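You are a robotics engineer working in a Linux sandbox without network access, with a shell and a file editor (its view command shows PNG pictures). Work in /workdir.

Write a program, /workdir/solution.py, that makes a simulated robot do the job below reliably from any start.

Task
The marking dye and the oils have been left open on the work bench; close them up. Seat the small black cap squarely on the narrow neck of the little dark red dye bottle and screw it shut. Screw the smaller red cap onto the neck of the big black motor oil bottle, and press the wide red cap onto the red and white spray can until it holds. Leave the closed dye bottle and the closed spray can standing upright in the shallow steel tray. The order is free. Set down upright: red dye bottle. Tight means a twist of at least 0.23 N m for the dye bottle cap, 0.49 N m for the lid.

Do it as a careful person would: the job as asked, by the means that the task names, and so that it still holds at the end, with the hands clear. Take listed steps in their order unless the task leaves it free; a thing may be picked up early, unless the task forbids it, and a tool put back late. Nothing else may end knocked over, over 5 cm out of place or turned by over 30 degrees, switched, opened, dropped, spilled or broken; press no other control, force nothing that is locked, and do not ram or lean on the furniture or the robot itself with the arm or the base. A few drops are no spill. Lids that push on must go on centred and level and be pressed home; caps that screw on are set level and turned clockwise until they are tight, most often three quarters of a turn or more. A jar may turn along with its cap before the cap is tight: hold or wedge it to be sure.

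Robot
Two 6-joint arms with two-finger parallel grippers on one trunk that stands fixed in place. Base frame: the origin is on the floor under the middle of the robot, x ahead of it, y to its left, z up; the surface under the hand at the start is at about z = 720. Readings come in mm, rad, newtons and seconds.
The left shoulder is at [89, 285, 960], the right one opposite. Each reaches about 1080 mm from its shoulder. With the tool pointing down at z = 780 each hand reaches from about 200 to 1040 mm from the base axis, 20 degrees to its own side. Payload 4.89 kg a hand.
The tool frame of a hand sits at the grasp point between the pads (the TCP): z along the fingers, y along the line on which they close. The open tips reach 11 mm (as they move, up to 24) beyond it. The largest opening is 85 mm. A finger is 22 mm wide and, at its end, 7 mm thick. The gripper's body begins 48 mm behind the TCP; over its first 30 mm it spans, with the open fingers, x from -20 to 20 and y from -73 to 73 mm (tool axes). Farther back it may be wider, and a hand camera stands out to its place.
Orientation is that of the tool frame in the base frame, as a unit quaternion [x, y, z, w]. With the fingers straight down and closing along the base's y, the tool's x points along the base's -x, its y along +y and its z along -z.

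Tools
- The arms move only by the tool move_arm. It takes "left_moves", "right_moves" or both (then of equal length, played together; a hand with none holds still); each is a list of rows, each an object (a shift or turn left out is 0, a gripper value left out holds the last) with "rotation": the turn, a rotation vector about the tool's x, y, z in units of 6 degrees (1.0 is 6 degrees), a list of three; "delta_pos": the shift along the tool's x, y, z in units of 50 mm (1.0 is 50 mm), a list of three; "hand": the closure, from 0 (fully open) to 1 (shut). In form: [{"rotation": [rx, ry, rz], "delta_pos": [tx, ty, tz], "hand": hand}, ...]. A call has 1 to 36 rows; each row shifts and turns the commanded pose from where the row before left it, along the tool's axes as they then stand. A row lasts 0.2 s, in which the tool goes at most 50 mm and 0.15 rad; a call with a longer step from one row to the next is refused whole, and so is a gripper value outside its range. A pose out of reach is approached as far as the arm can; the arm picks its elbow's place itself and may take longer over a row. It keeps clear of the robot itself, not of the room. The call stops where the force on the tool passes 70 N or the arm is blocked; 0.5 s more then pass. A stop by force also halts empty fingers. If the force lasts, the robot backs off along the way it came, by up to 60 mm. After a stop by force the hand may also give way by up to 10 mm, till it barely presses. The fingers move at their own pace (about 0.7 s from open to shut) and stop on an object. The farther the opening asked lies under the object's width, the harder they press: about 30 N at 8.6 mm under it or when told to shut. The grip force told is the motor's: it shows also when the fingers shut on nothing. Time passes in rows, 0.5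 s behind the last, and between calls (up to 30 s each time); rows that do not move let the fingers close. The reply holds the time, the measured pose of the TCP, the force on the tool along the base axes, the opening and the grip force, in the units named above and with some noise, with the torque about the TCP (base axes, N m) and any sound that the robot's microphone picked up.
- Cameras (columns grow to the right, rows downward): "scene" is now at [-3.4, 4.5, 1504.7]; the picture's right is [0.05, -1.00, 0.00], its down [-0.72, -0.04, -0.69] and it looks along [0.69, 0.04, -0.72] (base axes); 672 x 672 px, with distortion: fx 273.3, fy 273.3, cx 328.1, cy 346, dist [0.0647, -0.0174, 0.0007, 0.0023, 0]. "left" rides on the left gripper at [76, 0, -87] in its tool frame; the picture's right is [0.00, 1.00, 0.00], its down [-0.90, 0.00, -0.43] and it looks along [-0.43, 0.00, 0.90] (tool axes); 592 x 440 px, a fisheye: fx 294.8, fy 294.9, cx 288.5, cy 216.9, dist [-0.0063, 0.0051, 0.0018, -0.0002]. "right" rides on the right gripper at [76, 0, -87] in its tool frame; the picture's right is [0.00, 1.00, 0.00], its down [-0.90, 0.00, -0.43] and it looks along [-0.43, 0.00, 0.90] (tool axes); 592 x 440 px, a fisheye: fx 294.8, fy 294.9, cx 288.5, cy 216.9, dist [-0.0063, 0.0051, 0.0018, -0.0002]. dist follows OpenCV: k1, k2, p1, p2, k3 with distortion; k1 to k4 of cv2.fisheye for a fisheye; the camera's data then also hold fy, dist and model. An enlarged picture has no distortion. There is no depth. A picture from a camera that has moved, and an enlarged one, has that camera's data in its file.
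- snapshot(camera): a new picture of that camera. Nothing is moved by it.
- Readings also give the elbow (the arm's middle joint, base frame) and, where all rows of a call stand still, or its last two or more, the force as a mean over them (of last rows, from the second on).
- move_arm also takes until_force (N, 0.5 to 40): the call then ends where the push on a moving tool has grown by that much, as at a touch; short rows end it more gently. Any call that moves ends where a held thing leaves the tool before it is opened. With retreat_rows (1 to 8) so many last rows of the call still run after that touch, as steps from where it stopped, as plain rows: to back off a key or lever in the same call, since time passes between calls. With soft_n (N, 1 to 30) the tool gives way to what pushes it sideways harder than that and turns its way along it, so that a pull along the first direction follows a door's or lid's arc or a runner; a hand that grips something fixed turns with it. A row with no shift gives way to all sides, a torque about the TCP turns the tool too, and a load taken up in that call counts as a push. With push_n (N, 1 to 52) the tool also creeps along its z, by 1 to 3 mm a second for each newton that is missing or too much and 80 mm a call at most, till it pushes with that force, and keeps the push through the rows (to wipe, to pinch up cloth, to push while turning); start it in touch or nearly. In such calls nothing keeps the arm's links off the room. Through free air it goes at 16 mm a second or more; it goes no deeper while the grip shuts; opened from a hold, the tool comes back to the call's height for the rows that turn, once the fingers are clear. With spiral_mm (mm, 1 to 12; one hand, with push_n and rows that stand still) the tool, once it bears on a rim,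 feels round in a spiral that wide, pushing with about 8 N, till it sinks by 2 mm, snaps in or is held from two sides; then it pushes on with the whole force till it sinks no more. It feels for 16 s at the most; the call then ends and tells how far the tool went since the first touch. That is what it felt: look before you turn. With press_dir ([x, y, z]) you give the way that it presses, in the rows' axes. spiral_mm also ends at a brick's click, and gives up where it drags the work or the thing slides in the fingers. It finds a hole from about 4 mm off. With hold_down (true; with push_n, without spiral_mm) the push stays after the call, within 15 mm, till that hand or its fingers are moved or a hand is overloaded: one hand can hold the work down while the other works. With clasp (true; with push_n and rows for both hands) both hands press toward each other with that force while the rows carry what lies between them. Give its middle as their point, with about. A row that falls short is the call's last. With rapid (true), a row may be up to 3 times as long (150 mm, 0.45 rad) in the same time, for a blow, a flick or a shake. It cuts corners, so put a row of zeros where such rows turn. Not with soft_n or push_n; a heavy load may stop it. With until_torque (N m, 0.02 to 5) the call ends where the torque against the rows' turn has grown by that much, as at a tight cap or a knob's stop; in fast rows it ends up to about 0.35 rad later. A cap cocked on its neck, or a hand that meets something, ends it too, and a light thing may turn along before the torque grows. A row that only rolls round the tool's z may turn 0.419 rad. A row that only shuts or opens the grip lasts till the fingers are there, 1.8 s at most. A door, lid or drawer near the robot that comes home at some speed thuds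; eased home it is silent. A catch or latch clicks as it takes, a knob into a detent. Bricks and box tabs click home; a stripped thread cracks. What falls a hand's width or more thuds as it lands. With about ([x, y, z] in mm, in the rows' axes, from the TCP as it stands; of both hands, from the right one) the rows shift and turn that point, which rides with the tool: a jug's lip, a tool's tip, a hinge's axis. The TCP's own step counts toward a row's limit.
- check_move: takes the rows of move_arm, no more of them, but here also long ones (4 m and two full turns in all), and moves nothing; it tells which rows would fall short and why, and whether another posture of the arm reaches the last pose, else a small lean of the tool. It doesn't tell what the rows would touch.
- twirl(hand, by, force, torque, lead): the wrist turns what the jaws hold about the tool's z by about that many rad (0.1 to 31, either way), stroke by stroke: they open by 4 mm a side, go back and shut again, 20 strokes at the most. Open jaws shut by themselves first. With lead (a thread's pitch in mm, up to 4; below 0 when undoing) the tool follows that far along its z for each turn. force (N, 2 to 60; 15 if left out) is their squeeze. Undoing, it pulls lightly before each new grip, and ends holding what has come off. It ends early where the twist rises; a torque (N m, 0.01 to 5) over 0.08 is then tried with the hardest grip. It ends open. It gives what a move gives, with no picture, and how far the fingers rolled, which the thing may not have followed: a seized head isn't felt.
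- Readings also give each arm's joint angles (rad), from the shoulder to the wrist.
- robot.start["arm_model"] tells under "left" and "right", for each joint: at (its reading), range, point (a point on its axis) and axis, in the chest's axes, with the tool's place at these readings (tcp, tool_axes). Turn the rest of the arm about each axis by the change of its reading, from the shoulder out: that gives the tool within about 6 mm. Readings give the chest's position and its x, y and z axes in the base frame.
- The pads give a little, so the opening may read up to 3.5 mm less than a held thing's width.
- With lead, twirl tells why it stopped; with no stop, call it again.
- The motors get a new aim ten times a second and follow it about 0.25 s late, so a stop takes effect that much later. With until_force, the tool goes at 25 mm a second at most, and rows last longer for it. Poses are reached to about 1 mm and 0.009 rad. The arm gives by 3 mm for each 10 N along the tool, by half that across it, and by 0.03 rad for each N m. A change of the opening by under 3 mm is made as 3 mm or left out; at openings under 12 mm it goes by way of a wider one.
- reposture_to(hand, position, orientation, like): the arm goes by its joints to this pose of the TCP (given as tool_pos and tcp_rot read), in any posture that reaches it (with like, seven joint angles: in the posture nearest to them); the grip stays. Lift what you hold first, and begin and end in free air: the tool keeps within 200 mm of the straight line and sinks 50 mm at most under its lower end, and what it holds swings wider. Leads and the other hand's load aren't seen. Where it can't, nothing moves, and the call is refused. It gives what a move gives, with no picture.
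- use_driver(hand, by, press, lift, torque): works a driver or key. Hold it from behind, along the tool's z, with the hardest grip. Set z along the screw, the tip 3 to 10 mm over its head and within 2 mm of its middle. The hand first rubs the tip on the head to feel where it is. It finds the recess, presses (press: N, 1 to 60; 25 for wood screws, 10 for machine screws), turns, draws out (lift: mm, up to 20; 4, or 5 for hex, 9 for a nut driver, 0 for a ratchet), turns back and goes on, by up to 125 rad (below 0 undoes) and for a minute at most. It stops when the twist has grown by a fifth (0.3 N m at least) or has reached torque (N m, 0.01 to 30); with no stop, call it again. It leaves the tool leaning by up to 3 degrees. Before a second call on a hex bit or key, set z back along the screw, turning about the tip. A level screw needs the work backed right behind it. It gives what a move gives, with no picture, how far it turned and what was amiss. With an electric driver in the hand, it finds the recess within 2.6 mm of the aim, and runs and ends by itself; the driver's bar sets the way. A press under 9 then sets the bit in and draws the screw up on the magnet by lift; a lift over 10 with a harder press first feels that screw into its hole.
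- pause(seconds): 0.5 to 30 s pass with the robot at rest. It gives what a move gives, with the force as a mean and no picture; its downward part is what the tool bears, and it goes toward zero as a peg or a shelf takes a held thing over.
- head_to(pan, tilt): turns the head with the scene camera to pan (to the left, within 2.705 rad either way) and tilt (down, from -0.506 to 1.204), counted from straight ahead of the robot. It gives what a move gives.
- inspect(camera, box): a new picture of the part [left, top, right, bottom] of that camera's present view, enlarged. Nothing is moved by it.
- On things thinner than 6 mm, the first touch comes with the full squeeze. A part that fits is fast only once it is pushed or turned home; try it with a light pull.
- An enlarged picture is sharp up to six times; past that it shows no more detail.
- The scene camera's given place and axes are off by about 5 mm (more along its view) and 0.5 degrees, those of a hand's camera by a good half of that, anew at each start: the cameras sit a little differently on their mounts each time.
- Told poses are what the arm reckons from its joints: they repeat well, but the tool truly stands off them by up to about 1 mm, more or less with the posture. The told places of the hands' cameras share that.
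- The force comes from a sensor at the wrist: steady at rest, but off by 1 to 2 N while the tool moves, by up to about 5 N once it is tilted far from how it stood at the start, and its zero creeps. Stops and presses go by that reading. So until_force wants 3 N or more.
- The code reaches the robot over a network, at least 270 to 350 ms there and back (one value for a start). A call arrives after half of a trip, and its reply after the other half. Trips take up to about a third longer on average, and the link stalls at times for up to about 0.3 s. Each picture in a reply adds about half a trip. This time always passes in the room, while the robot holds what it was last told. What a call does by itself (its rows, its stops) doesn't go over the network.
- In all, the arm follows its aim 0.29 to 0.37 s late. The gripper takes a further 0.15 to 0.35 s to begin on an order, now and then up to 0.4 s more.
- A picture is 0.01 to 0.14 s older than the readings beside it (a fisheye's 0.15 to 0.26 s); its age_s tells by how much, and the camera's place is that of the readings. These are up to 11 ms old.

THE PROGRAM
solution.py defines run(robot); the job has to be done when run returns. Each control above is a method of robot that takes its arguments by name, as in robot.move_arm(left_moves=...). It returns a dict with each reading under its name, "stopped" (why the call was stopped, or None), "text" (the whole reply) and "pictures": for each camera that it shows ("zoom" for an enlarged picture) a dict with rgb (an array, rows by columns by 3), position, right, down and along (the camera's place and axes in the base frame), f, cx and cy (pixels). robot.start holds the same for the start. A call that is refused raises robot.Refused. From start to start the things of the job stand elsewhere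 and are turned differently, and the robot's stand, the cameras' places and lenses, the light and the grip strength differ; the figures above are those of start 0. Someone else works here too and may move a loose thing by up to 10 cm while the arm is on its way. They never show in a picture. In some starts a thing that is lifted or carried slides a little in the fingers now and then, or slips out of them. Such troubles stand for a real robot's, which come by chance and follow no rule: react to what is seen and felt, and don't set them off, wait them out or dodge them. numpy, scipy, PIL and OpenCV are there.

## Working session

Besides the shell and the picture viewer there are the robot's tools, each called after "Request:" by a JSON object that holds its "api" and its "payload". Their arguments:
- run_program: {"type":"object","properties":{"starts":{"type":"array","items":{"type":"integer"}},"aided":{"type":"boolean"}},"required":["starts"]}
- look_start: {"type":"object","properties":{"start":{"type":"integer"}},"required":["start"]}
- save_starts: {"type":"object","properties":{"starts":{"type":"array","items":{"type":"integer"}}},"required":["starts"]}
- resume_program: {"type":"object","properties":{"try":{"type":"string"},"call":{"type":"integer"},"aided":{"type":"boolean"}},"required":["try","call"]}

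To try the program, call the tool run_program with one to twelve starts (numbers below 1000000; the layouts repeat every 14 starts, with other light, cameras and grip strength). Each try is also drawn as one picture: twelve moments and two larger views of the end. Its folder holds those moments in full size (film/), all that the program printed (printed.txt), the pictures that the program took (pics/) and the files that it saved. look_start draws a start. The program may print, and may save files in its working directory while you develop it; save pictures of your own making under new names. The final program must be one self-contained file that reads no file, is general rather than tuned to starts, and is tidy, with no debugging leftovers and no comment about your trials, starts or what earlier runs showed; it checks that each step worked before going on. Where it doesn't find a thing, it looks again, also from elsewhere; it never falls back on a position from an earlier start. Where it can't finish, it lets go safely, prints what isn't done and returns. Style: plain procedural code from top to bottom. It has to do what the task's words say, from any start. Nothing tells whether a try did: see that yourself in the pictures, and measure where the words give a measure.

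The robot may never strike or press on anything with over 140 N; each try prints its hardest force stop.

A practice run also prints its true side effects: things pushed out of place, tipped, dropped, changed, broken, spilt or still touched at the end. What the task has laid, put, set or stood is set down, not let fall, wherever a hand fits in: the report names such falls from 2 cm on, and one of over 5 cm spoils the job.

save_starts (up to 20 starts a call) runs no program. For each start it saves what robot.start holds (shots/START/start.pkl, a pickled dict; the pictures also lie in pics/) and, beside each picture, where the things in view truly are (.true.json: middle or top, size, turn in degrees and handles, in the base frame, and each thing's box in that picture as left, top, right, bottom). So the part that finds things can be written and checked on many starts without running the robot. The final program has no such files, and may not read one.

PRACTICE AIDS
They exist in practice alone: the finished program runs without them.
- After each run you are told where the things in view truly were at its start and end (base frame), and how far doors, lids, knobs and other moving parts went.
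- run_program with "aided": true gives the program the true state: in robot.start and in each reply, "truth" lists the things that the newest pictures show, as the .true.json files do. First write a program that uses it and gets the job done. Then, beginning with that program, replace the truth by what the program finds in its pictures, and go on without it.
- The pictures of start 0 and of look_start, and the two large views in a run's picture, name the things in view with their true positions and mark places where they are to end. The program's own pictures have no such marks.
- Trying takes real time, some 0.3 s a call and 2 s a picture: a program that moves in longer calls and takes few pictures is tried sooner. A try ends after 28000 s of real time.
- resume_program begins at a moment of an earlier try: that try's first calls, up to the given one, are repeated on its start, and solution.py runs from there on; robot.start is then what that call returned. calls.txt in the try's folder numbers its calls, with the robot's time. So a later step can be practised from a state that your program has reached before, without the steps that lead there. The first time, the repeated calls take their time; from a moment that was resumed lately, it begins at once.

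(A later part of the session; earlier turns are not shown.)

```bash
cd /workdir; ls; ls src dev runs; wc -l src/* dev/*.py; cat src/a_head.py src/b_arm.py
```

```text
dev
pics
runs
shots
solution.py
src
start0
dev:
a.png
aid.py
aid2.py
b.png
base.py
caps.json
e1.py
e10.py
e2.py
e3.py
e4.py
e5.py
e6.py
e7.py
e8.py
e9.py
lg.sh
log.py
mock.py
mont.py
p1.py
scenes0.png
scenes12.png
scenes4.png
scenes8.png
sh.py
t1.py
t2.py
v1.py
v2.py
v3.py
vis0.py
why.py

runs:
002_start3
003_start3
004_start0
005_start0
006_start0
007_start0
008_start10
009_start11
010_start0
011_start0
013_start0
013_start1
013_start10
013_start12
013_start3
013_start4
013_start8
013_start9
014_start5
015_start5
016_start5
017_start5
018_start5
019_start14
019_start15
019_start17
019_start18
019_start24

src:
a_head.py
b_arm.py
c_move.py
f_job.py
   39 src/a_head.py
  133 src/b_arm.py
  129 src/c_move.py
  412 src/f_job.py
   44 dev/aid.py
   66 dev/aid2.py
   79 dev/base.py
   14 dev/e1.py
   21 dev/e10.py
   22 dev/e2.py
   23 dev/e3.py
   13 dev/e4.py
   27 dev/e5.py
   14 dev/e6.py
   54 dev/e7.py
   37 dev/e8.py
   15 dev/e9.py
    3 dev/log.py
   70 dev/mock.py
   12 dev/mont.py
   15 dev/p1.py
    7 dev/sh.py
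   26 dev/t1.py
   12 dev/t2.py
   11 dev/v1.py
   13 dev/v2.py
   26 dev/v3.py
  125 dev/vis0.py
   14 dev/why.py
 1476 total
"""Cap the dye bottle, the motor oil bottle and the spray can; stand the dye bottle and the can in the tray.

Lengths are in mm and angles in degrees, in the base frame. A hand's pose is (x, y, z, yaw, tilt): at
yaw 0 and tilt 0 the fingers point down with the camera on the robot's side, and a positive tilt swings
the fingers toward the camera's side. A thing's place is (x, y, yaw) on the bench.
"""
import cv2
import numpy as np
from scipy import optimize, spatial
from scipy.spatial.transform import Rotation

BENCH = 720.0
UP = np.array([0.0, 0.0, 1.0])
SIDE = {'left': 1.0, 'right': -1.0}
OTHER = {'left': 'right', 'right': 'left'}
PARKED = {'left': (420.0, 440.0, 1230.0, 0.0, 0.0), 'right': (480.0, -380.0, 1150.0, 0.0, 0.0)}
CAMERA_ON_TOOL = np.array([76.0, 0.0, -87.0])
CAMERA_AXES = np.array([[0.0, 1.0, 0.0], [-0.902, 0.0, -0.431], [-0.431, 0.0, 0.902]])

# Shapes as level sections: (height, half length, half width, corner radius).
SHAPES = {
    'dye cap': [(z, r, r, r) for z, r in ((0, 14), (13, 14), (14, 13))],
    'oil cap': [(z, r, r, r) for z, r in ((0, 20), (20.5, 20), (22, 18.5))],
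    'can cap': [(z, r, r, r) for z, r in ((0, 33), (43, 33), (46, 30))],
    'dye': [(z, r, r, r) for z, r in ((0, 26), (3, 28), (99, 28), (112, 23), (125, 12))],
    'can': [(z, r, r, r) for z, r in ((0, 33), (125, 33), (138, 26), (146, 16))],
    'oil': [(0, 55, 26, 12), (5, 58.5, 29, 14), (160, 58.5, 29, 14), (180, 48, 26, 16), (200, 17, 17, 17)],
    'tray': [(0, 108, 68, 6), (22, 110, 70, 6)],
}
# The room that each thing takes, with its cap on, as upright prisms in the same form.
BULK = {
    'dye cap': [(14, 14, 14, 14)], 'oil cap': [(22, 20, 20, 20)], 'can cap': [(46, 33, 33, 33)],
    'dye': [(108, 28, 28, 28), (121, 21, 21, 21), (147, 14, 14, 14)],
    'can': [(172, 33, 33, 33)],
    'oil': [(175, 58.5, 29, 14), (195, 45, 26, 16), (232, 20, 20, 20)],
    'tray': [(22, 110, 70, 6)],
}

state = {}


# ---------------------------------------------------------------- the arms and the room around them

def unit(v):
    return v / np.maximum(np.linalg.norm(v, axis=-1, keepdims=True), 1e-9)


def wrapped(angle, period=360.0):
    return (angle + period / 2) % period - period / 2


def tool_axes(poses):
    """The tool's x, y and z axes, as the columns of a matrix for each pose."""
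    yaw, tilt = np.radians(poses[..., 3]), np.radians(poses[..., 4])[..., None]
    ahead = np.stack([-np.cos(yaw), -np.sin(yaw), 0 * yaw], axis=-1)
    x = ahead * np.cos(tilt) + UP * np.sin(tilt)
    z = ahead * np.sin(tilt) - UP * np.cos(tilt)
    return np.stack([x, np.cross(z, x), z], axis=-1)


def moved(pose, x=0.0, y=0.0, z=0.0, yaw=0.0, ahead=0.0):
    """The pose shifted along the base's axes and along the fingers, and turned about the vertical."""
    pose = np.asarray(pose, float)
    return pose + [x, y, z, yaw, 0.0] + np.append(ahead * tool_axes(pose)[:, 2], [0.0, 0.0])


def shoulder(hand):
    return np.array([60.0, 420.0 * SIDE[hand], 960.0])


def heading(hand, wrist):
    """The direction of the plane in which the arm bends, in rad."""
    reach = wrist - shoulder(hand)
    span = np.maximum(np.hypot(reach[..., 0], reach[..., 1]), 134.0)
    return np.arctan2(reach[..., 1], reach[..., 0]) + SIDE[hand] * np.arcsin(134.0 / span)


def tip_reach(opening):
    """How far the fingertips stand beyond the TCP."""
    return float(np.interp(opening, (14, 28, 40, 50, 66, 76, 85), (24.3, 23.8, 22.6, 21.0, 17.4, 14.4, 11.0)))


def hand_balls(opening):
    """Balls (x, y, z, radius) in the tool's axes that cover the fingers, and those that cover the rest."""
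    tip, half = tip_reach(opening), opening / 2
    finger = [(7, half + 4, tip - 4, 4), (7, half + 4, tip - 14, 4), (6, half + 7, tip - 26, 7),
              (10, half + 7, tip - 42, 9), (8, half + 21, tip - 54, 10), (8, half / 2 + 41, tip - 75, 10),
              (8, half / 3 + 50, tip - 97, 10)]
    fingers = [(sx * x, sy * y, z, r) for x, y, z, r in finger for sx in (-1, 1) for sy in (-1, 1)]
    body = [(x, y, -58, 10) for x in (-10, 10) for y in (-12, 12)] + [(0, y, -82, 22) for y in (-18, 18)]
    body += [(29 * np.cos(a), 29 * np.sin(a), -112, 9) for a in np.arange(8) * np.pi / 4]
    body += [(-46, y, z, 11) for y in (-9, 9) for z in (-97, -116)] + [(82, 0, -102, 20), (52, 0, -118, 11)]
    body += [(0, 0, z, 40) for z in range(-140, -290, -28)]
    return np.array(fingers, float), np.array(body, float)


def arm_balls(hand, poses, opening):
    """Centres and radii of balls that cover hand and arm, fingers first, and whether each pose is in reach."""
    axes = tool_axes(poses)
    wrist = poses[:, :3] - 242.0 * axes[:, :, 2]
    turn = heading(hand, wrist)
    out = np.stack([np.cos(turn), np.sin(turn), 0 * turn], axis=-1)
    inward = SIDE[hand] * np.cross(out, UP)
    hinge = np.cross(axes[:, :, 2], np.cross(UP, out))
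    forearm_end = wrist - 100.0 * unit(hinge) - 134.0 * inward
    line = forearm_end - shoulder(hand)
    span = np.linalg.norm(line, axis=1)
    rise = np.arctan2(line[:, 2], (line * out).sum(axis=1))
    rise += np.arccos(np.clip((425.0 ** 2 + span ** 2 - 392.0 ** 2) / (850.0 * span), -1, 1))
    elbow = shoulder(hand) + 425.0 * (out * np.cos(rise)[:, None] + UP * np.sin(rise)[:, None])
    roll = np.degrees(np.arccos(np.clip(-(axes[:, :, 0] * unit(hinge)).sum(axis=1), -1, 1)))
    in_reach = (span > 170) & (span < 806) & (np.linalg.norm(hinge, axis=1) > 0.3) & (roll < 168)
    in_reach &= np.abs(poses[:, 3] - np.degrees(turn)) < 180
    links = [(shoulder(hand) + 138 * inward, elbow + 138 * inward, 62, 9), (elbow, forearm_end, 50, 9),
             (forearm_end - 20 * inward, forearm_end + 150 * inward, 44, 5),
             (forearm_end + 134 * inward - 20 * unit(hinge), wrist, 44, 4),
             (shoulder(hand) + 0 * inward, shoulder(hand) + 150 * inward, 66, 4)]
    balls = np.vstack(hand_balls(opening))
    centres = [poses[:, None, :3] + balls[:, :3] @ axes.transpose(0, 2, 1)]
    centres += [np.linspace(a, b, count, axis=1) for a, b, _, count in links]
    radii = np.concatenate([balls[:, 3]] + [np.full(count, r) for _, _, r, count in links])
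    return np.concatenate(centres, axis=1), radii, in_reach


def in_plan(points, place):
    """The points' x and y in the axes of a thing at that place."""
    c, s = np.cos(np.radians(place[2])), np.sin(np.radians(place[2]))
    return (points[..., :2] - place[:2]) @ np.array([[c, -s], [s, c]])


def prism_distance(points, place, prism):
    height, length, width, corner = prism
    over = np.abs(in_plan(points, place)) - [length - corner, width - corner]
    beside = np.linalg.norm(np.maximum(over, 0), axis=-1) + np.minimum(over.max(axis=-1), 0) - corner
    above = points[..., 2] - BENCH - height
    return np.hypot(np.maximum(beside, 0), np.maximum(above, 0)) + np.minimum(np.maximum(beside, above), 0)


def gap_between(centres, radii, their_centres, their_radii):
    """The gap between one arm in each of its poses and the other arm, less the margin that the robot keeps."""
    between = spatial.distance.cdist(centres.reshape(-1, 3), their_centres) - their_radii
    return 2 * ((between.min(axis=1).reshape(len(centres), -1) - radii).min(axis=1) - 12)


def clearance(hand, poses, opening, touching=(), load=(), other_pose=None):
    """The least gap at each pose between the arm, with its load, and all else; -1000 where out of reach.

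    The load is a list of balls in the tool's axes. The things named in touching do not count.
    """
    poses = np.atleast_2d(np.asarray(poses, float))
    centres, radii, in_reach = arm_balls(hand, poses, opening)
    fingers, body = (len(balls) for balls in hand_balls(opening))
    x, y, z = np.moveaxis(centres, 2, 0)
    # The bench's low clutter, the cage wall with its shelves and hanging tools, the robot's own plate.
    gaps = [4 * (z - radii - BENCH - np.where((x > 440) & (y < -60), 68, 38))[:, fingers:], 625 - y - radii,
            np.maximum.reduce([720 - x, 450 - y, z - 1120]) - radii,
            np.maximum.reduce([720 - x, 385 - y, z - 960]) - radii,
            np.hypot(np.maximum(x - 162, 0), np.maximum(z - 798, 0)) - radii]
    own = np.linalg.norm(centres[:, :fingers + body - 4, None] - centres[:, None, -31:-13], axis=3)
    gaps.append((own - radii[:fingers + body - 4, None] - radii[-31:-13]).min(axis=2))
    gaps.append((np.linalg.norm(centres[:, :fingers + body] - centres[:, -1:], axis=2) - radii[:fingers + body] - 66))
    if len(load):
        load = np.asarray(load, float)
        carried = poses[:, None, :3] + load[:, :3] @ tool_axes(poses).transpose(0, 2, 1)
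        centres, radii = np.concatenate([centres, carried], axis=1), np.append(radii, load[:, 3])
    for name, place in state['places'].items():
        if name not in touching:
            gaps += [prism_distance(centres, place, prism) - radii for prism in BULK[name]]
    other = OTHER[hand]
    theirs, their_radii, _ = arm_balls(other, np.array([pose_of(other) if other_pose is None else other_pose]), reading(other, 'gripper_width'))
    gaps.append(gap_between(centres, radii, theirs[0], their_radii)[:, None])
    return np.where(in_reach, np.concatenate(gaps, axis=1).min(axis=1), -1000.0)
```

```bash
cd /workdir; cat src/c_move.py
```

```text
# ---------------------------------------------------------------- moving

def call(control, **arguments):
    reply = getattr(state['robot'], control)(**arguments)
    if 'left_tool_pos' in reply:
        state['reply'] = reply
    return reply


def reading(hand, what):
    return np.array(state['reply'][f'{hand}_{what}'], float)


def measured_axes(hand):
    return Rotation.from_quat(reading(hand, 'tcp_rot')).as_matrix()


def pose_of(hand):
    position, axes = reading(hand, 'tool_pos'), measured_axes(hand)
    middle = np.degrees(heading(hand, position - 242.0 * axes[:, 2]))
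    yaw = middle + wrapped(np.degrees(np.arctan2(-axes[0, 1], axes[1, 1])) - middle)
    return np.append(position, [yaw, np.degrees(np.arctan2(axes[2, 0], -axes[2, 2]))])


def path_through(corners, step=40.0, turn=7.5):
    """Poses along straight legs from corner to corner, one for each row, easing in and out of each leg."""
    poses = []
    for a, b in zip(corners, corners[1:]):
        change = np.asarray(b, float) - a
        rows = max(np.linalg.norm(change[:3]) / step, np.linalg.norm(change[3:]) / turn)
        count = int(np.ceil(rows)) + (2 if rows > 0.5 else 0)
        pace = np.minimum(1.0, (np.minimum(np.arange(count), np.arange(count)[::-1]) + 1) / 3)
        poses += [a + change * done for done in np.cumsum(pace) / pace.sum()]
    return np.array(poses or [corners[-1]], float)


def rows_along(hand, poses):
    position, axes = reading(hand, 'tool_pos'), measured_axes(hand)
    rows = []
    for pose, next_axes in zip(poses, tool_axes(poses)):
        turn = Rotation.from_matrix(axes.T @ next_axes).as_rotvec(degrees=True)
        rows.append({'rotation': (turn / 6).tolist(), 'delta_pos': (axes.T @ (pose[:3] - position) / 50).tolist()})
        position, axes = pose[:3], next_axes
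    return rows


def play(hand, rows, **options):
    """Play the rows; return why they were stopped, or None."""
    for first in range(0, len(rows), 36):
        reply = call('move_arm', **{f'{hand}_moves': rows[first:first + 36]}, **options)
        if 'out of reach' in reply['text']:
            raise RuntimeError(f'the {hand} hand could not get where it was sent')
        if reply['stopped']:
            return reply['stopped']
    return None


def glide(hand, *corners, step=40.0, turn=7.5):
    """Move through free air along straight legs."""
    stopped = play(hand, rows_along(hand, path_through([pose_of(hand), *corners], step, turn)))
    if stopped:
        raise RuntimeError(f'the {hand} hand was stopped: {stopped}')


def feel(hand, goal, force, step=4.0):
    """Move slowly toward the goal; return whether something was touched on the way."""
    return play(hand, rows_along(hand, path_through([pose_of(hand), goal], step)), until_force=force) is not None


def set_opening(hand, opening):
    play(hand, [{'hand': float(np.clip(1 - opening / 85, 0, 1))}])
    return float(reading(hand, 'gripper_width'))


def ways_between(start, goal, level):
    """Lists of corners to try: straight, over the top at rising heights, then by scattered points."""
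    yield [goal]
    for height in (860, 930, 1000, 1060, 1120, 1180):
        up, over = (raised(end, max(0.0, height - end[2])) for end in (start, goal))
        yield [up, over, goal]
        yield [up, np.append(over[:3], up[3:]), over, goal]
        yield [up, np.append(up[:3], over[3:]), over, goal]
        if not level:
            yield [up, np.append(up[:4], 0.0), np.append(over[:4], 0.0), over, goal]
    scatter = np.random.default_rng(0).normal(size=(120, 2, 5)) * [70, 70, 90, 25, 0 if level else 15]
    scatter[:, :, 2] = np.abs(scatter[:, :, 2])
    for first, second in scatter:
        yield [start + first, goal + second, goal]


def robot_agrees(hand, corners):
    """Whether the robot itself finds the whole way in reach and clear of its own body."""
    poses = path_through([pose_of(hand), *corners])
    poses = poses[::-1][::int(np.ceil(len(poses) / 36))][::-1]
    return 'fall short' not in call('check_move', **{f'{hand}_moves': rows_along(hand, poses)})['text']


def route(hand, goal, start=None, touching=(), load=(), other_pose=None):
    """A way to the goal that keeps clear of everything, as (gap, corners)."""
    def gaps(poses):
        return clearance(hand, poses, float(reading(hand, 'gripper_width')), touching, load, other_pose)
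    first, goal = np.asarray(pose_of(hand) if start is None else start, float), np.asarray(goal, float)
    least = min(TIGHT_GAP, gaps(first)[0] - 3)
    wanted, best, refusals = gaps([first, goal]).min() - 3, (-np.inf, None), 0
    for tried, corners in enumerate(ways_between(first, goal, len(load) > 0)):
        if gaps(corners).min() > max(best[0], least):
            gap = gaps(path_through([first, *corners], 20.0, 6.0)[1:]).min(initial=np.inf)
            if gap > max(best[0], least):
                if start is None and not robot_agrees(hand, corners):
                    refusals += 1
                else:
                    best = (gap, corners)
        if refusals > 8 or best[0] >= min(wanted, 30 if tried < 25 else 12):
            break
    return best


def travel(hand, goal, load=(), step=40.0):
    _, corners = route(hand, goal, load=load)
    if corners is None:
        raise RuntimeError(f'there is no clear way for the {hand} hand')
    glide(hand, *corners, step=step)


def park(hand):
    if np.abs(pose_of(hand) - PARKED[hand]).max() > 5:
        travel(hand, PARKED[hand])
```

```bash
cd /workdir; cat src/f_job.py
```

```text
# ---------------------------------------------------------------- choosing poses

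def fan(point, tilts, offset=(0.0, 0.0, 0.0)):
    """Poses from all round and at each tilt that have the point at that offset in the tool's axes."""
    poses = np.array([[*point, yaw, tilt] for tilt in tilts for yaw in YAWS], float)
    poses[:, :3] -= tool_axes(poses) @ np.asarray(offset, float)
    return poses


def raised(poses, by):
    return poses + np.array([0.0, 0.0, by, 0.0, 0.0])


def backed(poses, by):
    return poses - by * np.concatenate([tool_axes(poses)[..., 2], 0 * poses[..., 3:]], axis=-1)


def merit(hand, stages, opening, touching=(), load=(), alone=False):
    """The least gap over the stages of each way to do a thing; more than ROOMY is no better."""
    other_pose = PARKED[OTHER[hand]] if alone else None
    gaps = [clearance(hand, poses, opening, touching, load, other_pose) for poses in stages]
    return np.minimum(ROOMY, np.min(gaps, axis=0))


def go_to_best(hand, stages, gaps, cost=0.0, load=()):
    """Travel to the first stage of the roomiest way that the hand can get to; return that way's stages."""
    turn = np.abs(stages[0][:, 3] - pose_of(hand)[3])
    order = [k for k in np.argsort(cost + 0.02 * turn - gaps) if gaps[k] > TIGHT_GAP]
    for k in order[:4] + order[4:60:7]:
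        _, corners = route(hand, stages[0][k], load=load)
        if corners is not None and robot_agrees(hand, corners + [poses[k] for poses in stages[1:]]):
            glide(hand, *corners, step=30.0 if len(load) else 40.0)
            return [poses[k] for poses in stages]
    raise RuntimeError(f'the {hand} hand has no room')


def foot_of(name, height=0.0):
    return np.array([*state['places'][name][:2], BENCH + height])


def pose_with(grip, foot, yaw):
    """The pose that brings the foot of the gripped thing to that point."""
    pose = np.array([*foot, yaw, grip['tilt']])
    pose[:3] -= tool_axes(pose) @ grip['foot']
    return pose


def foot_in(hand, grip):
    return reading(hand, 'tool_pos') + measured_axes(hand) @ grip['foot']


def grip_at(pose, name):
    """How a hand at that pose holds the thing: its foot and the balls that cover it, in the tool's axes."""
    axes, radius = tool_axes(pose), WIDTH[name] / 2
    foot = axes.T @ (foot_of(name) - pose[:3]) * [1, 0, 1]
    heights = np.linspace(radius * 0.6, max(BULK[name][-1][0] - radius * 0.6, radius * 0.6), 5)
    return {'name': name, 'foot': foot, 'tilt': pose[4], 'load': [(*(foot + z * axes[2]), radius + 2) for z in heights]}


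def grip_on(hand, name):
    grip = grip_at(pose_of(hand), name)
    state['held'] = (hand, grip, foot_of(name))
    del state['places'][name]
    return grip


def settle(hand, pose):
    """Go the last short way to the pose and correct what is left over."""
    for _ in range(3):
        if np.linalg.norm(pose_of(hand)[:2] - pose[:2]) < 0.3 and abs(pose_of(hand)[2] - pose[2]) < 1:
            break
        glide(hand, pose, step=15.0)


def close_on(hand, name):
    set_opening(hand, 0)
    call('pause', seconds=0.5)
    debug('closed', hand, None)
    return -10 < float(reading(hand, 'gripper_width')) - WIDTH[name] < 3


# ---------------------------------------------------------------- putting a cap on

def cap_grasps(hand, cap):
    opening = min(85.0, WIDTH[cap] + 20)
    poses = np.vstack([fan(foot_of(cap, TIP_HEIGHT[cap] + 7 + 10 * abs(np.sin(np.radians(tilt)))), [tilt],
                           (0, 0, tip_reach(WIDTH[cap]) - 7)) for tilt in (0, -7, 7, -14, 14, -22, 22, -30, 30)])
    stages = [raised(poses, 70), raised(poses, 35), poses]
    return stages, merit(hand, stages, opening, [cap], alone=True), opening


def cap_seats(hand, grip, vessel):
    poses = np.array([pose_with(grip, foot_of(vessel, SEATED[vessel]), yaw) for yaw in YAWS])
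    stages = [raised(poses, HEIGHT[vessel] - SEATED[vessel] + 35), poses]
    return stages, merit(hand, stages, min(85.0, WIDTH[vessel + ' cap'] + 20), [vessel], alone=True)


def hand_for_cap(vessel):
    cap, scores = vessel + ' cap', {}
    upright = {'foot': np.array([0, 0, tip_reach(WIDTH[cap]) + TIP_HEIGHT[cap]]), 'tilt': 0.0}
    for hand in SIDE:
        stages, gaps, _ = cap_grasps(hand, cap)
        scores[hand] = min((gaps - 0.4 * np.abs(stages[0][:, 4])).max(), cap_seats(hand, upright, vessel)[1].max())
        scores[hand] -= 0.01 * np.linalg.norm(foot_of(vessel) - shoulder(hand))
    return max(scores, key=scores.get)


def pick_cap(hand, cap):
    locate(hand, cap)
    stages, gaps, opening = cap_grasps(hand, cap)
    set_opening(hand, opening)
    above, _, grasp = go_to_best(hand, stages, gaps, 0.4 * np.abs(stages[0][:, 4]))
    debug('before', hand, None, cap)
    glide(hand, raised(grasp, HEIGHT[cap] + 4), step=20.0)
    if feel(hand, grasp, 6.0) and pose_of(hand)[2] > grasp[2] + 2.5 or not close_on(hand, cap):
        let_go(hand, opening, above)
        raise RuntimeError(f'the {cap} was missed')
    grip = grip_on(hand, cap)
    glide(hand, above, step=20.0)
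    debug('picked', hand, grip)
    return grip


def seat_cap(hand, grip, vessel):
    """Lower the cap on the vessel, feeling round the mouth if need be, until it drops over the neck."""
    locate(hand, vessel, grip)
    above, _ = go_to_best(hand, *cap_seats(hand, grip, vessel), load=grip['load'])
    debug('above', hand, grip)
    ring = [(np.cos(a), np.sin(a), 0.0) for a in np.radians([0, 180, 60, 240, 120, 300])]
    for offset in np.vstack([np.zeros(3), 1.7 * np.array(ring)]):
        settle(hand, pose_with(grip, foot_of(vessel, HEIGHT[vessel] + 5) + offset, above[3]))
        feel(hand, pose_with(grip, foot_of(vessel, SEATED[vessel] - 6) + offset, above[3]), 4.0, step=3.0)
        debug('touch', hand, grip)
        if abs(foot_in(hand, grip)[2] - BENCH - SEATED[vessel]) < 3.5:
            state['places'][vessel][:2] = foot_in(hand, grip)[:2]
            return above
        glide(hand, raised(pose_of(hand), 5))
    glide(hand, above)
    raise RuntimeError(f'the cap would not go on the {vessel}')


def load_on(hand):
    call('pause', seconds=0.6)
    return float(reading(hand, 'ft_force')[2])


def shift_up(hand, by):
    step = measured_axes(hand)[2] * by / 4 / 50
    play(hand, [{'delta_pos': step.tolist()}] * 4)


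def press_home(hand, grip):
    """Press the lid on the can, then try it with a light pull."""
    touching = load_on(hand)
    reply = call('move_arm', **{f'{hand}_moves': [{}] * 10}, push_n=24.0, press_dir=(-measured_axes(hand)[2]).tolist())
    debug('pressed', hand, grip)
    shift_up(hand, 0.3 * load_on(hand) + 5)
    pull = touching - load_on(hand)
    debug('pulled %.1f' % pull, hand, grip)
    feel(hand, raised(pose_of(hand), -10), 5.0, step=2.0)
    debug('back', hand, grip)


def put_cap_on(vessel):
    hand = hand_for_cap(vessel)
    park(OTHER[hand])
    grip = pick_cap(hand, vessel + ' cap')
    above = seat_cap(hand, grip, vessel)
    if vessel == 'can':
        press_home(hand, grip)
    let_go(hand, min(85.0, WIDTH[grip['name']] + 20), above)


# ---------------------------------------------------------------- screwing a cap tight

def side_grasps(hand, name, heights, tilts):
    """Ways to take a bottle or the can by its body, with their gaps."""
    if name == 'oil':
        yaws = state['places'][name][2] + np.arange(-360.0, 361.0, 180.0)
        poses = np.array([[*foot_of(name, z), yaw, tilt] for yaw in yaws for tilt in tilts for z in heights])
        poses[:, :2] -= 36.0 * unit(tool_axes(poses)[:, :2, 2])
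    else:
        poses = np.vstack([fan(foot_of(name, z), tilts, (0, 0, 7)) for z in heights])
    stages = [backed(poses, 70.0), backed(poses, 35.0), poses]
    return stages, merit(hand, stages, 85.0, [name], alone=True)


def tightening_plans(vessel):
    """Pairs of hands at work, best first: (score, turning hand, its first pose, its stroke, the other's stages)."""
    cap, plans = vessel + ' cap', []
    turns = fan(foot_of(vessel, SEATED[vessel] + TIP_HEIGHT[cap]), [0], (0, 0, tip_reach(WIDTH[cap])))
    for hand, helper in OTHER.items():
        room = merit(hand, [turns, raised(turns, 45)], WIDTH[cap] + 14, [vessel], alone=True)
        centres, radii, _ = arm_balls(hand, turns, WIDTH[cap] + 14)
        stages, gaps = side_grasps(helper, vessel, *HOLDS[vessel])
        for k in np.flatnonzero(gaps > max(TIGHT_GAP, gaps.max() - 15)):
            theirs, their_radii, _ = arm_balls(helper, np.array([stages[0][k], stages[2][k]]), 85.0)
            free = np.minimum(room, gap_between(centres, radii, np.vstack(theirs), np.tile(their_radii, 2)))
            for count in (5, 10, 15, 28):
                least = np.lib.stride_tricks.sliding_window_view(free, count + 1).min(axis=1)
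                gap = min(gaps[k], least.max())
                if gap > TIGHT_GAP:
                    plans.append((gap + 0.25 * count, hand, turns[least.argmax() + count], 10.0 * count, [s[k] for s in stages]))
    return sorted(plans, key=lambda plan: -plan[0])


def take_hold(hand, name, stages):
    debug('before', hand, None, name)
    if feel(hand, stages[-1], 6.0, step=5.0) or not close_on(hand, name):
        let_go(hand, 85, stages[0])
        raise RuntimeError(f'the {name} was missed')


def let_go(hand, opening, then):
    state.pop('held', None)
    set_opening(hand, opening)
    glide(hand, then, step=20.0)


def twist_on(hand):
    call('pause', seconds=0.6)
    return float(reading(hand, 'torque')[2])


def roll(hand, by, pace, **options):
    """Turn clockwise about the fingers, following the thread; return the angle turned."""
    start, count = pose_of(hand)[3], int(np.ceil(abs(by) / pace))
    row = {'rotation': [0, 0, by / count / 6], 'delta_pos': [0, 0, max(by, 0) / count / 360 * LEAD / 50]}
    stopped = play(hand, [row] * count, **options)
    return start - pose_of(hand)[3], stopped


def screw_tight(vessel):
    def room():
        return max([plan[0] for plan in tightening_plans(vessel)], default=0.0)
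    cap = vessel + ' cap'
    if vessel == 'dye' and room() < 12:
        move_aside(vessel, room)
    if not room():
        raise RuntimeError(f'there is no room for both hands at the {vessel} bottle')
    hand = tightening_plans(vessel)[0][1]
    park(OTHER[hand])
    locate(hand, vessel)
    plans = tightening_plans(vessel)
    for score, hand, first, stroke, stages in plans[:4] + plans[4:100:6]:
        if route(OTHER[hand], stages[0], PARKED[OTHER[hand]], other_pose=first)[0] > TIGHT_GAP:
            break
    else:
        raise RuntimeError(f'there is no room for both hands at the {vessel} bottle')
    helper = OTHER[hand]
    debug('plan %.0f %s %s %.0f %s' % (score, hand, first, stroke, stages[-1]), hand, None)
    park(helper)
    set_opening(hand, WIDTH[cap] + 14)
    travel(hand, raised(first, 45))
    if feel(hand, first, 5.0) or not close_on(hand, cap):
        let_go(hand, WIDTH[cap] + 14, raised(first, 45))
        raise RuntimeError(f'the {cap} was missed')
    slack = twist_on(hand)
    set_opening(helper, 85)
    travel(helper, stages[0])
    take_hold(helper, vessel, stages)
    turned, twist, snug = 0.0, 0.0, False
    while twist < 1.45 * TIGHT[vessel] and turned < 720:
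        left = stroke - (first[3] - pose_of(hand)[3])
        if left < 8:
            set_opening(hand, WIDTH[cap] + 14)
            glide(hand, np.append(pose_of(hand)[:3], first[3:]))
            close_on(hand, cap)
        elif snug:
            turned += roll(hand, 4.0, 2.0)[0]
        else:
            angle, snug = roll(hand, left, 5.0, until_torque=0.12)
            turned += angle
        twist = twist_on(hand) - slack
        debug('turned %.0f twist %.3f left %.0f' % (turned, twist, left), hand, None)
    set_opening(hand, WIDTH[cap] + 14)
    let_go(helper, 85, stages[0])
    park(helper)
    glide(hand, raised(pose_of(hand), 45), step=20.0)


# ---------------------------------------------------------------- carrying

def set_downs(hand, grip, spots):
    poses = np.array([pose_with(grip, spot, yaw) for spot in spots for yaw in YAWS])
    stages, spared = [raised(poses, 45), poses, backed(poses, 35.0), backed(poses, 70.0)], ['tray', grip['name']]
    opening = WIDTH[grip['name']] + 14
    return stages, np.minimum(merit(hand, stages, opening, spared, alone=True),
                              merit(hand, [poses], opening, spared, grip['load'], alone=True))


def carrying_plan(hand, name, spots):
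    """The roomiest way to take the thing to one of the spots, as (gap, height, tilt) of the grasp."""
    best, other_pose = (-np.inf, *CARRIES[name][0]), PARKED[OTHER[hand]]
    for rank, (height, tilt) in enumerate(CARRIES[name]):
        stages, gaps = side_grasps(hand, name, [height], [tilt])
        grip = grip_at(stages[-1][0], name)
        downs, down_gaps = set_downs(hand, grip, spots)
        gap = min(gaps.max(), down_gaps.max()) - rank
        if gap > max(best[0], 0):
            start, goal = raised(stages[-1][gaps.argmax()], 45), downs[0][down_gaps.argmax()]
            gap = min(gap, route(hand, goal, start, [name], grip['load'], other_pose)[0] + 3)
        best = max(best, (gap, height, tilt))
    return best


def carry(hand, name, spots):
    """Take the dye bottle or the can by its body and stand it on one of the spots, the first if it can."""
    park(OTHER[hand])
    set_opening(hand, 85)
    locate(hand, name)
    _, height, tilt = carrying_plan(hand, name, spots)
    take_hold(hand, name, go_to_best(hand, *side_grasps(hand, name, [height], [tilt])))
    grip = grip_on(hand, name)
    glide(hand, raised(pose_of(hand), 45), step=15.0)
    debug('lifted', hand, grip)
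    rank = 4.0 * np.repeat(np.arange(len(spots)), len(YAWS))
    _, down, _, _ = go_to_best(hand, *set_downs(hand, grip, spots), rank, load=grip['load'])
    debug('over tray', hand, grip)
    feel(hand, raised(down, -8), 5.0)
    debug('down', hand, grip)
    state['places'][name] = np.array([*foot_in(hand, grip)[:2], 0.0])
    let_go(hand, WIDTH[name] + 14, backed(pose_of(hand), 70.0))


def move_aside(name, worth):
    """Stand the thing on a bare part of the bench where the next step is worth more than here."""
    home, spots = state['places'][name], []
    for spot in state['bare']:
        gaps = [prism_distance(spot, place, BULK[other][0]) for other, place in state['places'].items() if other != name]
        if min(gaps) > 55:
            state['places'][name] = np.array([*spot[:2], 0.0])
            spots.append((worth(), spot))
    state['places'][name] = home
    spots = [spot for value, spot in sorted(spots, key=lambda s: -s[0])[:4] if value > worth() + 3]
    if spots:
        gap, hand = max((carrying_plan(hand, name, spots)[0], hand) for hand in SIDE)
        if gap > TIGHT_GAP:
            debug('aside', hand, None)
            carry(hand, name, spots)


def tray_ends():
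    yaw = np.radians(state['places']['tray'][2])
    return [foot_of('tray', TRAY_FLOOR) + 58.0 * end * np.array([np.cos(yaw), np.sin(yaw), 0.0]) for end in (-1, 1)]


def landing_room(name, spot):
    grips = [grip_at(fan(foot_of(name, height), [tilt], (0, 0, 7))[0], name) for height, tilt in CARRIES[name][:2]]
    return max(set_downs('left', grip, [spot])[1].max() for grip in grips)


def tray_spots(name):
    """The two ends of the tray, first the one that leaves the most room for the other thing."""
    other, ends, places = 'dye' if name == 'can' else 'can', tray_ends(), dict(state['places'])
    rooms = []
    for spot, rest in (ends, ends[::-1]):
        rooms.append(landing_room(name, spot))
        if other in places and prism_distance(foot_of(other), places['tray'], BULK['tray'][0]) > 0:
            state['places'][name] = np.array([*spot[:2], 0.0])
            rooms[-1] = min(rooms[-1], landing_room(other, rest))
            state['places'][name] = places[name]
    return [ends[int(np.argmax(rooms))]]


def stand_in_tray(name):
    def room():
        return carrying_plan('left', name, spots)[0]
    park('right')
    find_tray()
    spots = tray_spots(name)
    if room() < 8:
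        move_aside(name, room)
    carry('left', name, spots)


def recover():
    if 'held' in state:
        hand, grip, home = state['held']
        debug('recover', hand, None, grip['name'])
        if float(reading(hand, 'gripper_width')) > WIDTH[grip['name']] - 10 and float(reading(hand, 'grip_force')) > 8:
            _, down, _, _ = go_to_best(hand, *set_downs(hand, grip, [home]), load=grip['load'])
            feel(hand, raised(down, -12), 5.0)
        state['places'][grip['name']] = np.array([*home[:2], 0.0])
        let_go(hand, 85, backed(pose_of(hand), 70.0))
    for hand in SIDE:
        set_opening(hand, 85)
    for hand in SIDE:
        park(hand)
    survey()


def run(robot):
    begin(robot)
    row = [foot_of(name) for name in ('dye cap', 'oil cap', 'can cap', 'can')]
    state['bare'] = [a + (b - a) * part for a, b in zip(row, row[1:]) for part in (0.0, 0.5)] + [row[-1]]
    for step, name in ((put_cap_on, 'can'), (put_cap_on, 'oil'), (put_cap_on, 'dye'), (stand_in_tray, 'can'),
                       (screw_tight, 'dye'), (stand_in_tray, 'dye'), (screw_tight, 'oil')):
        for _ in range(3):
            try:
                step(name)
                break
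            except RuntimeError as trouble:
                print('TROUBLE', step.__name__, name, trouble)
                recover()
        else:
            break
    park('left')
    park('right')
    finish()
```

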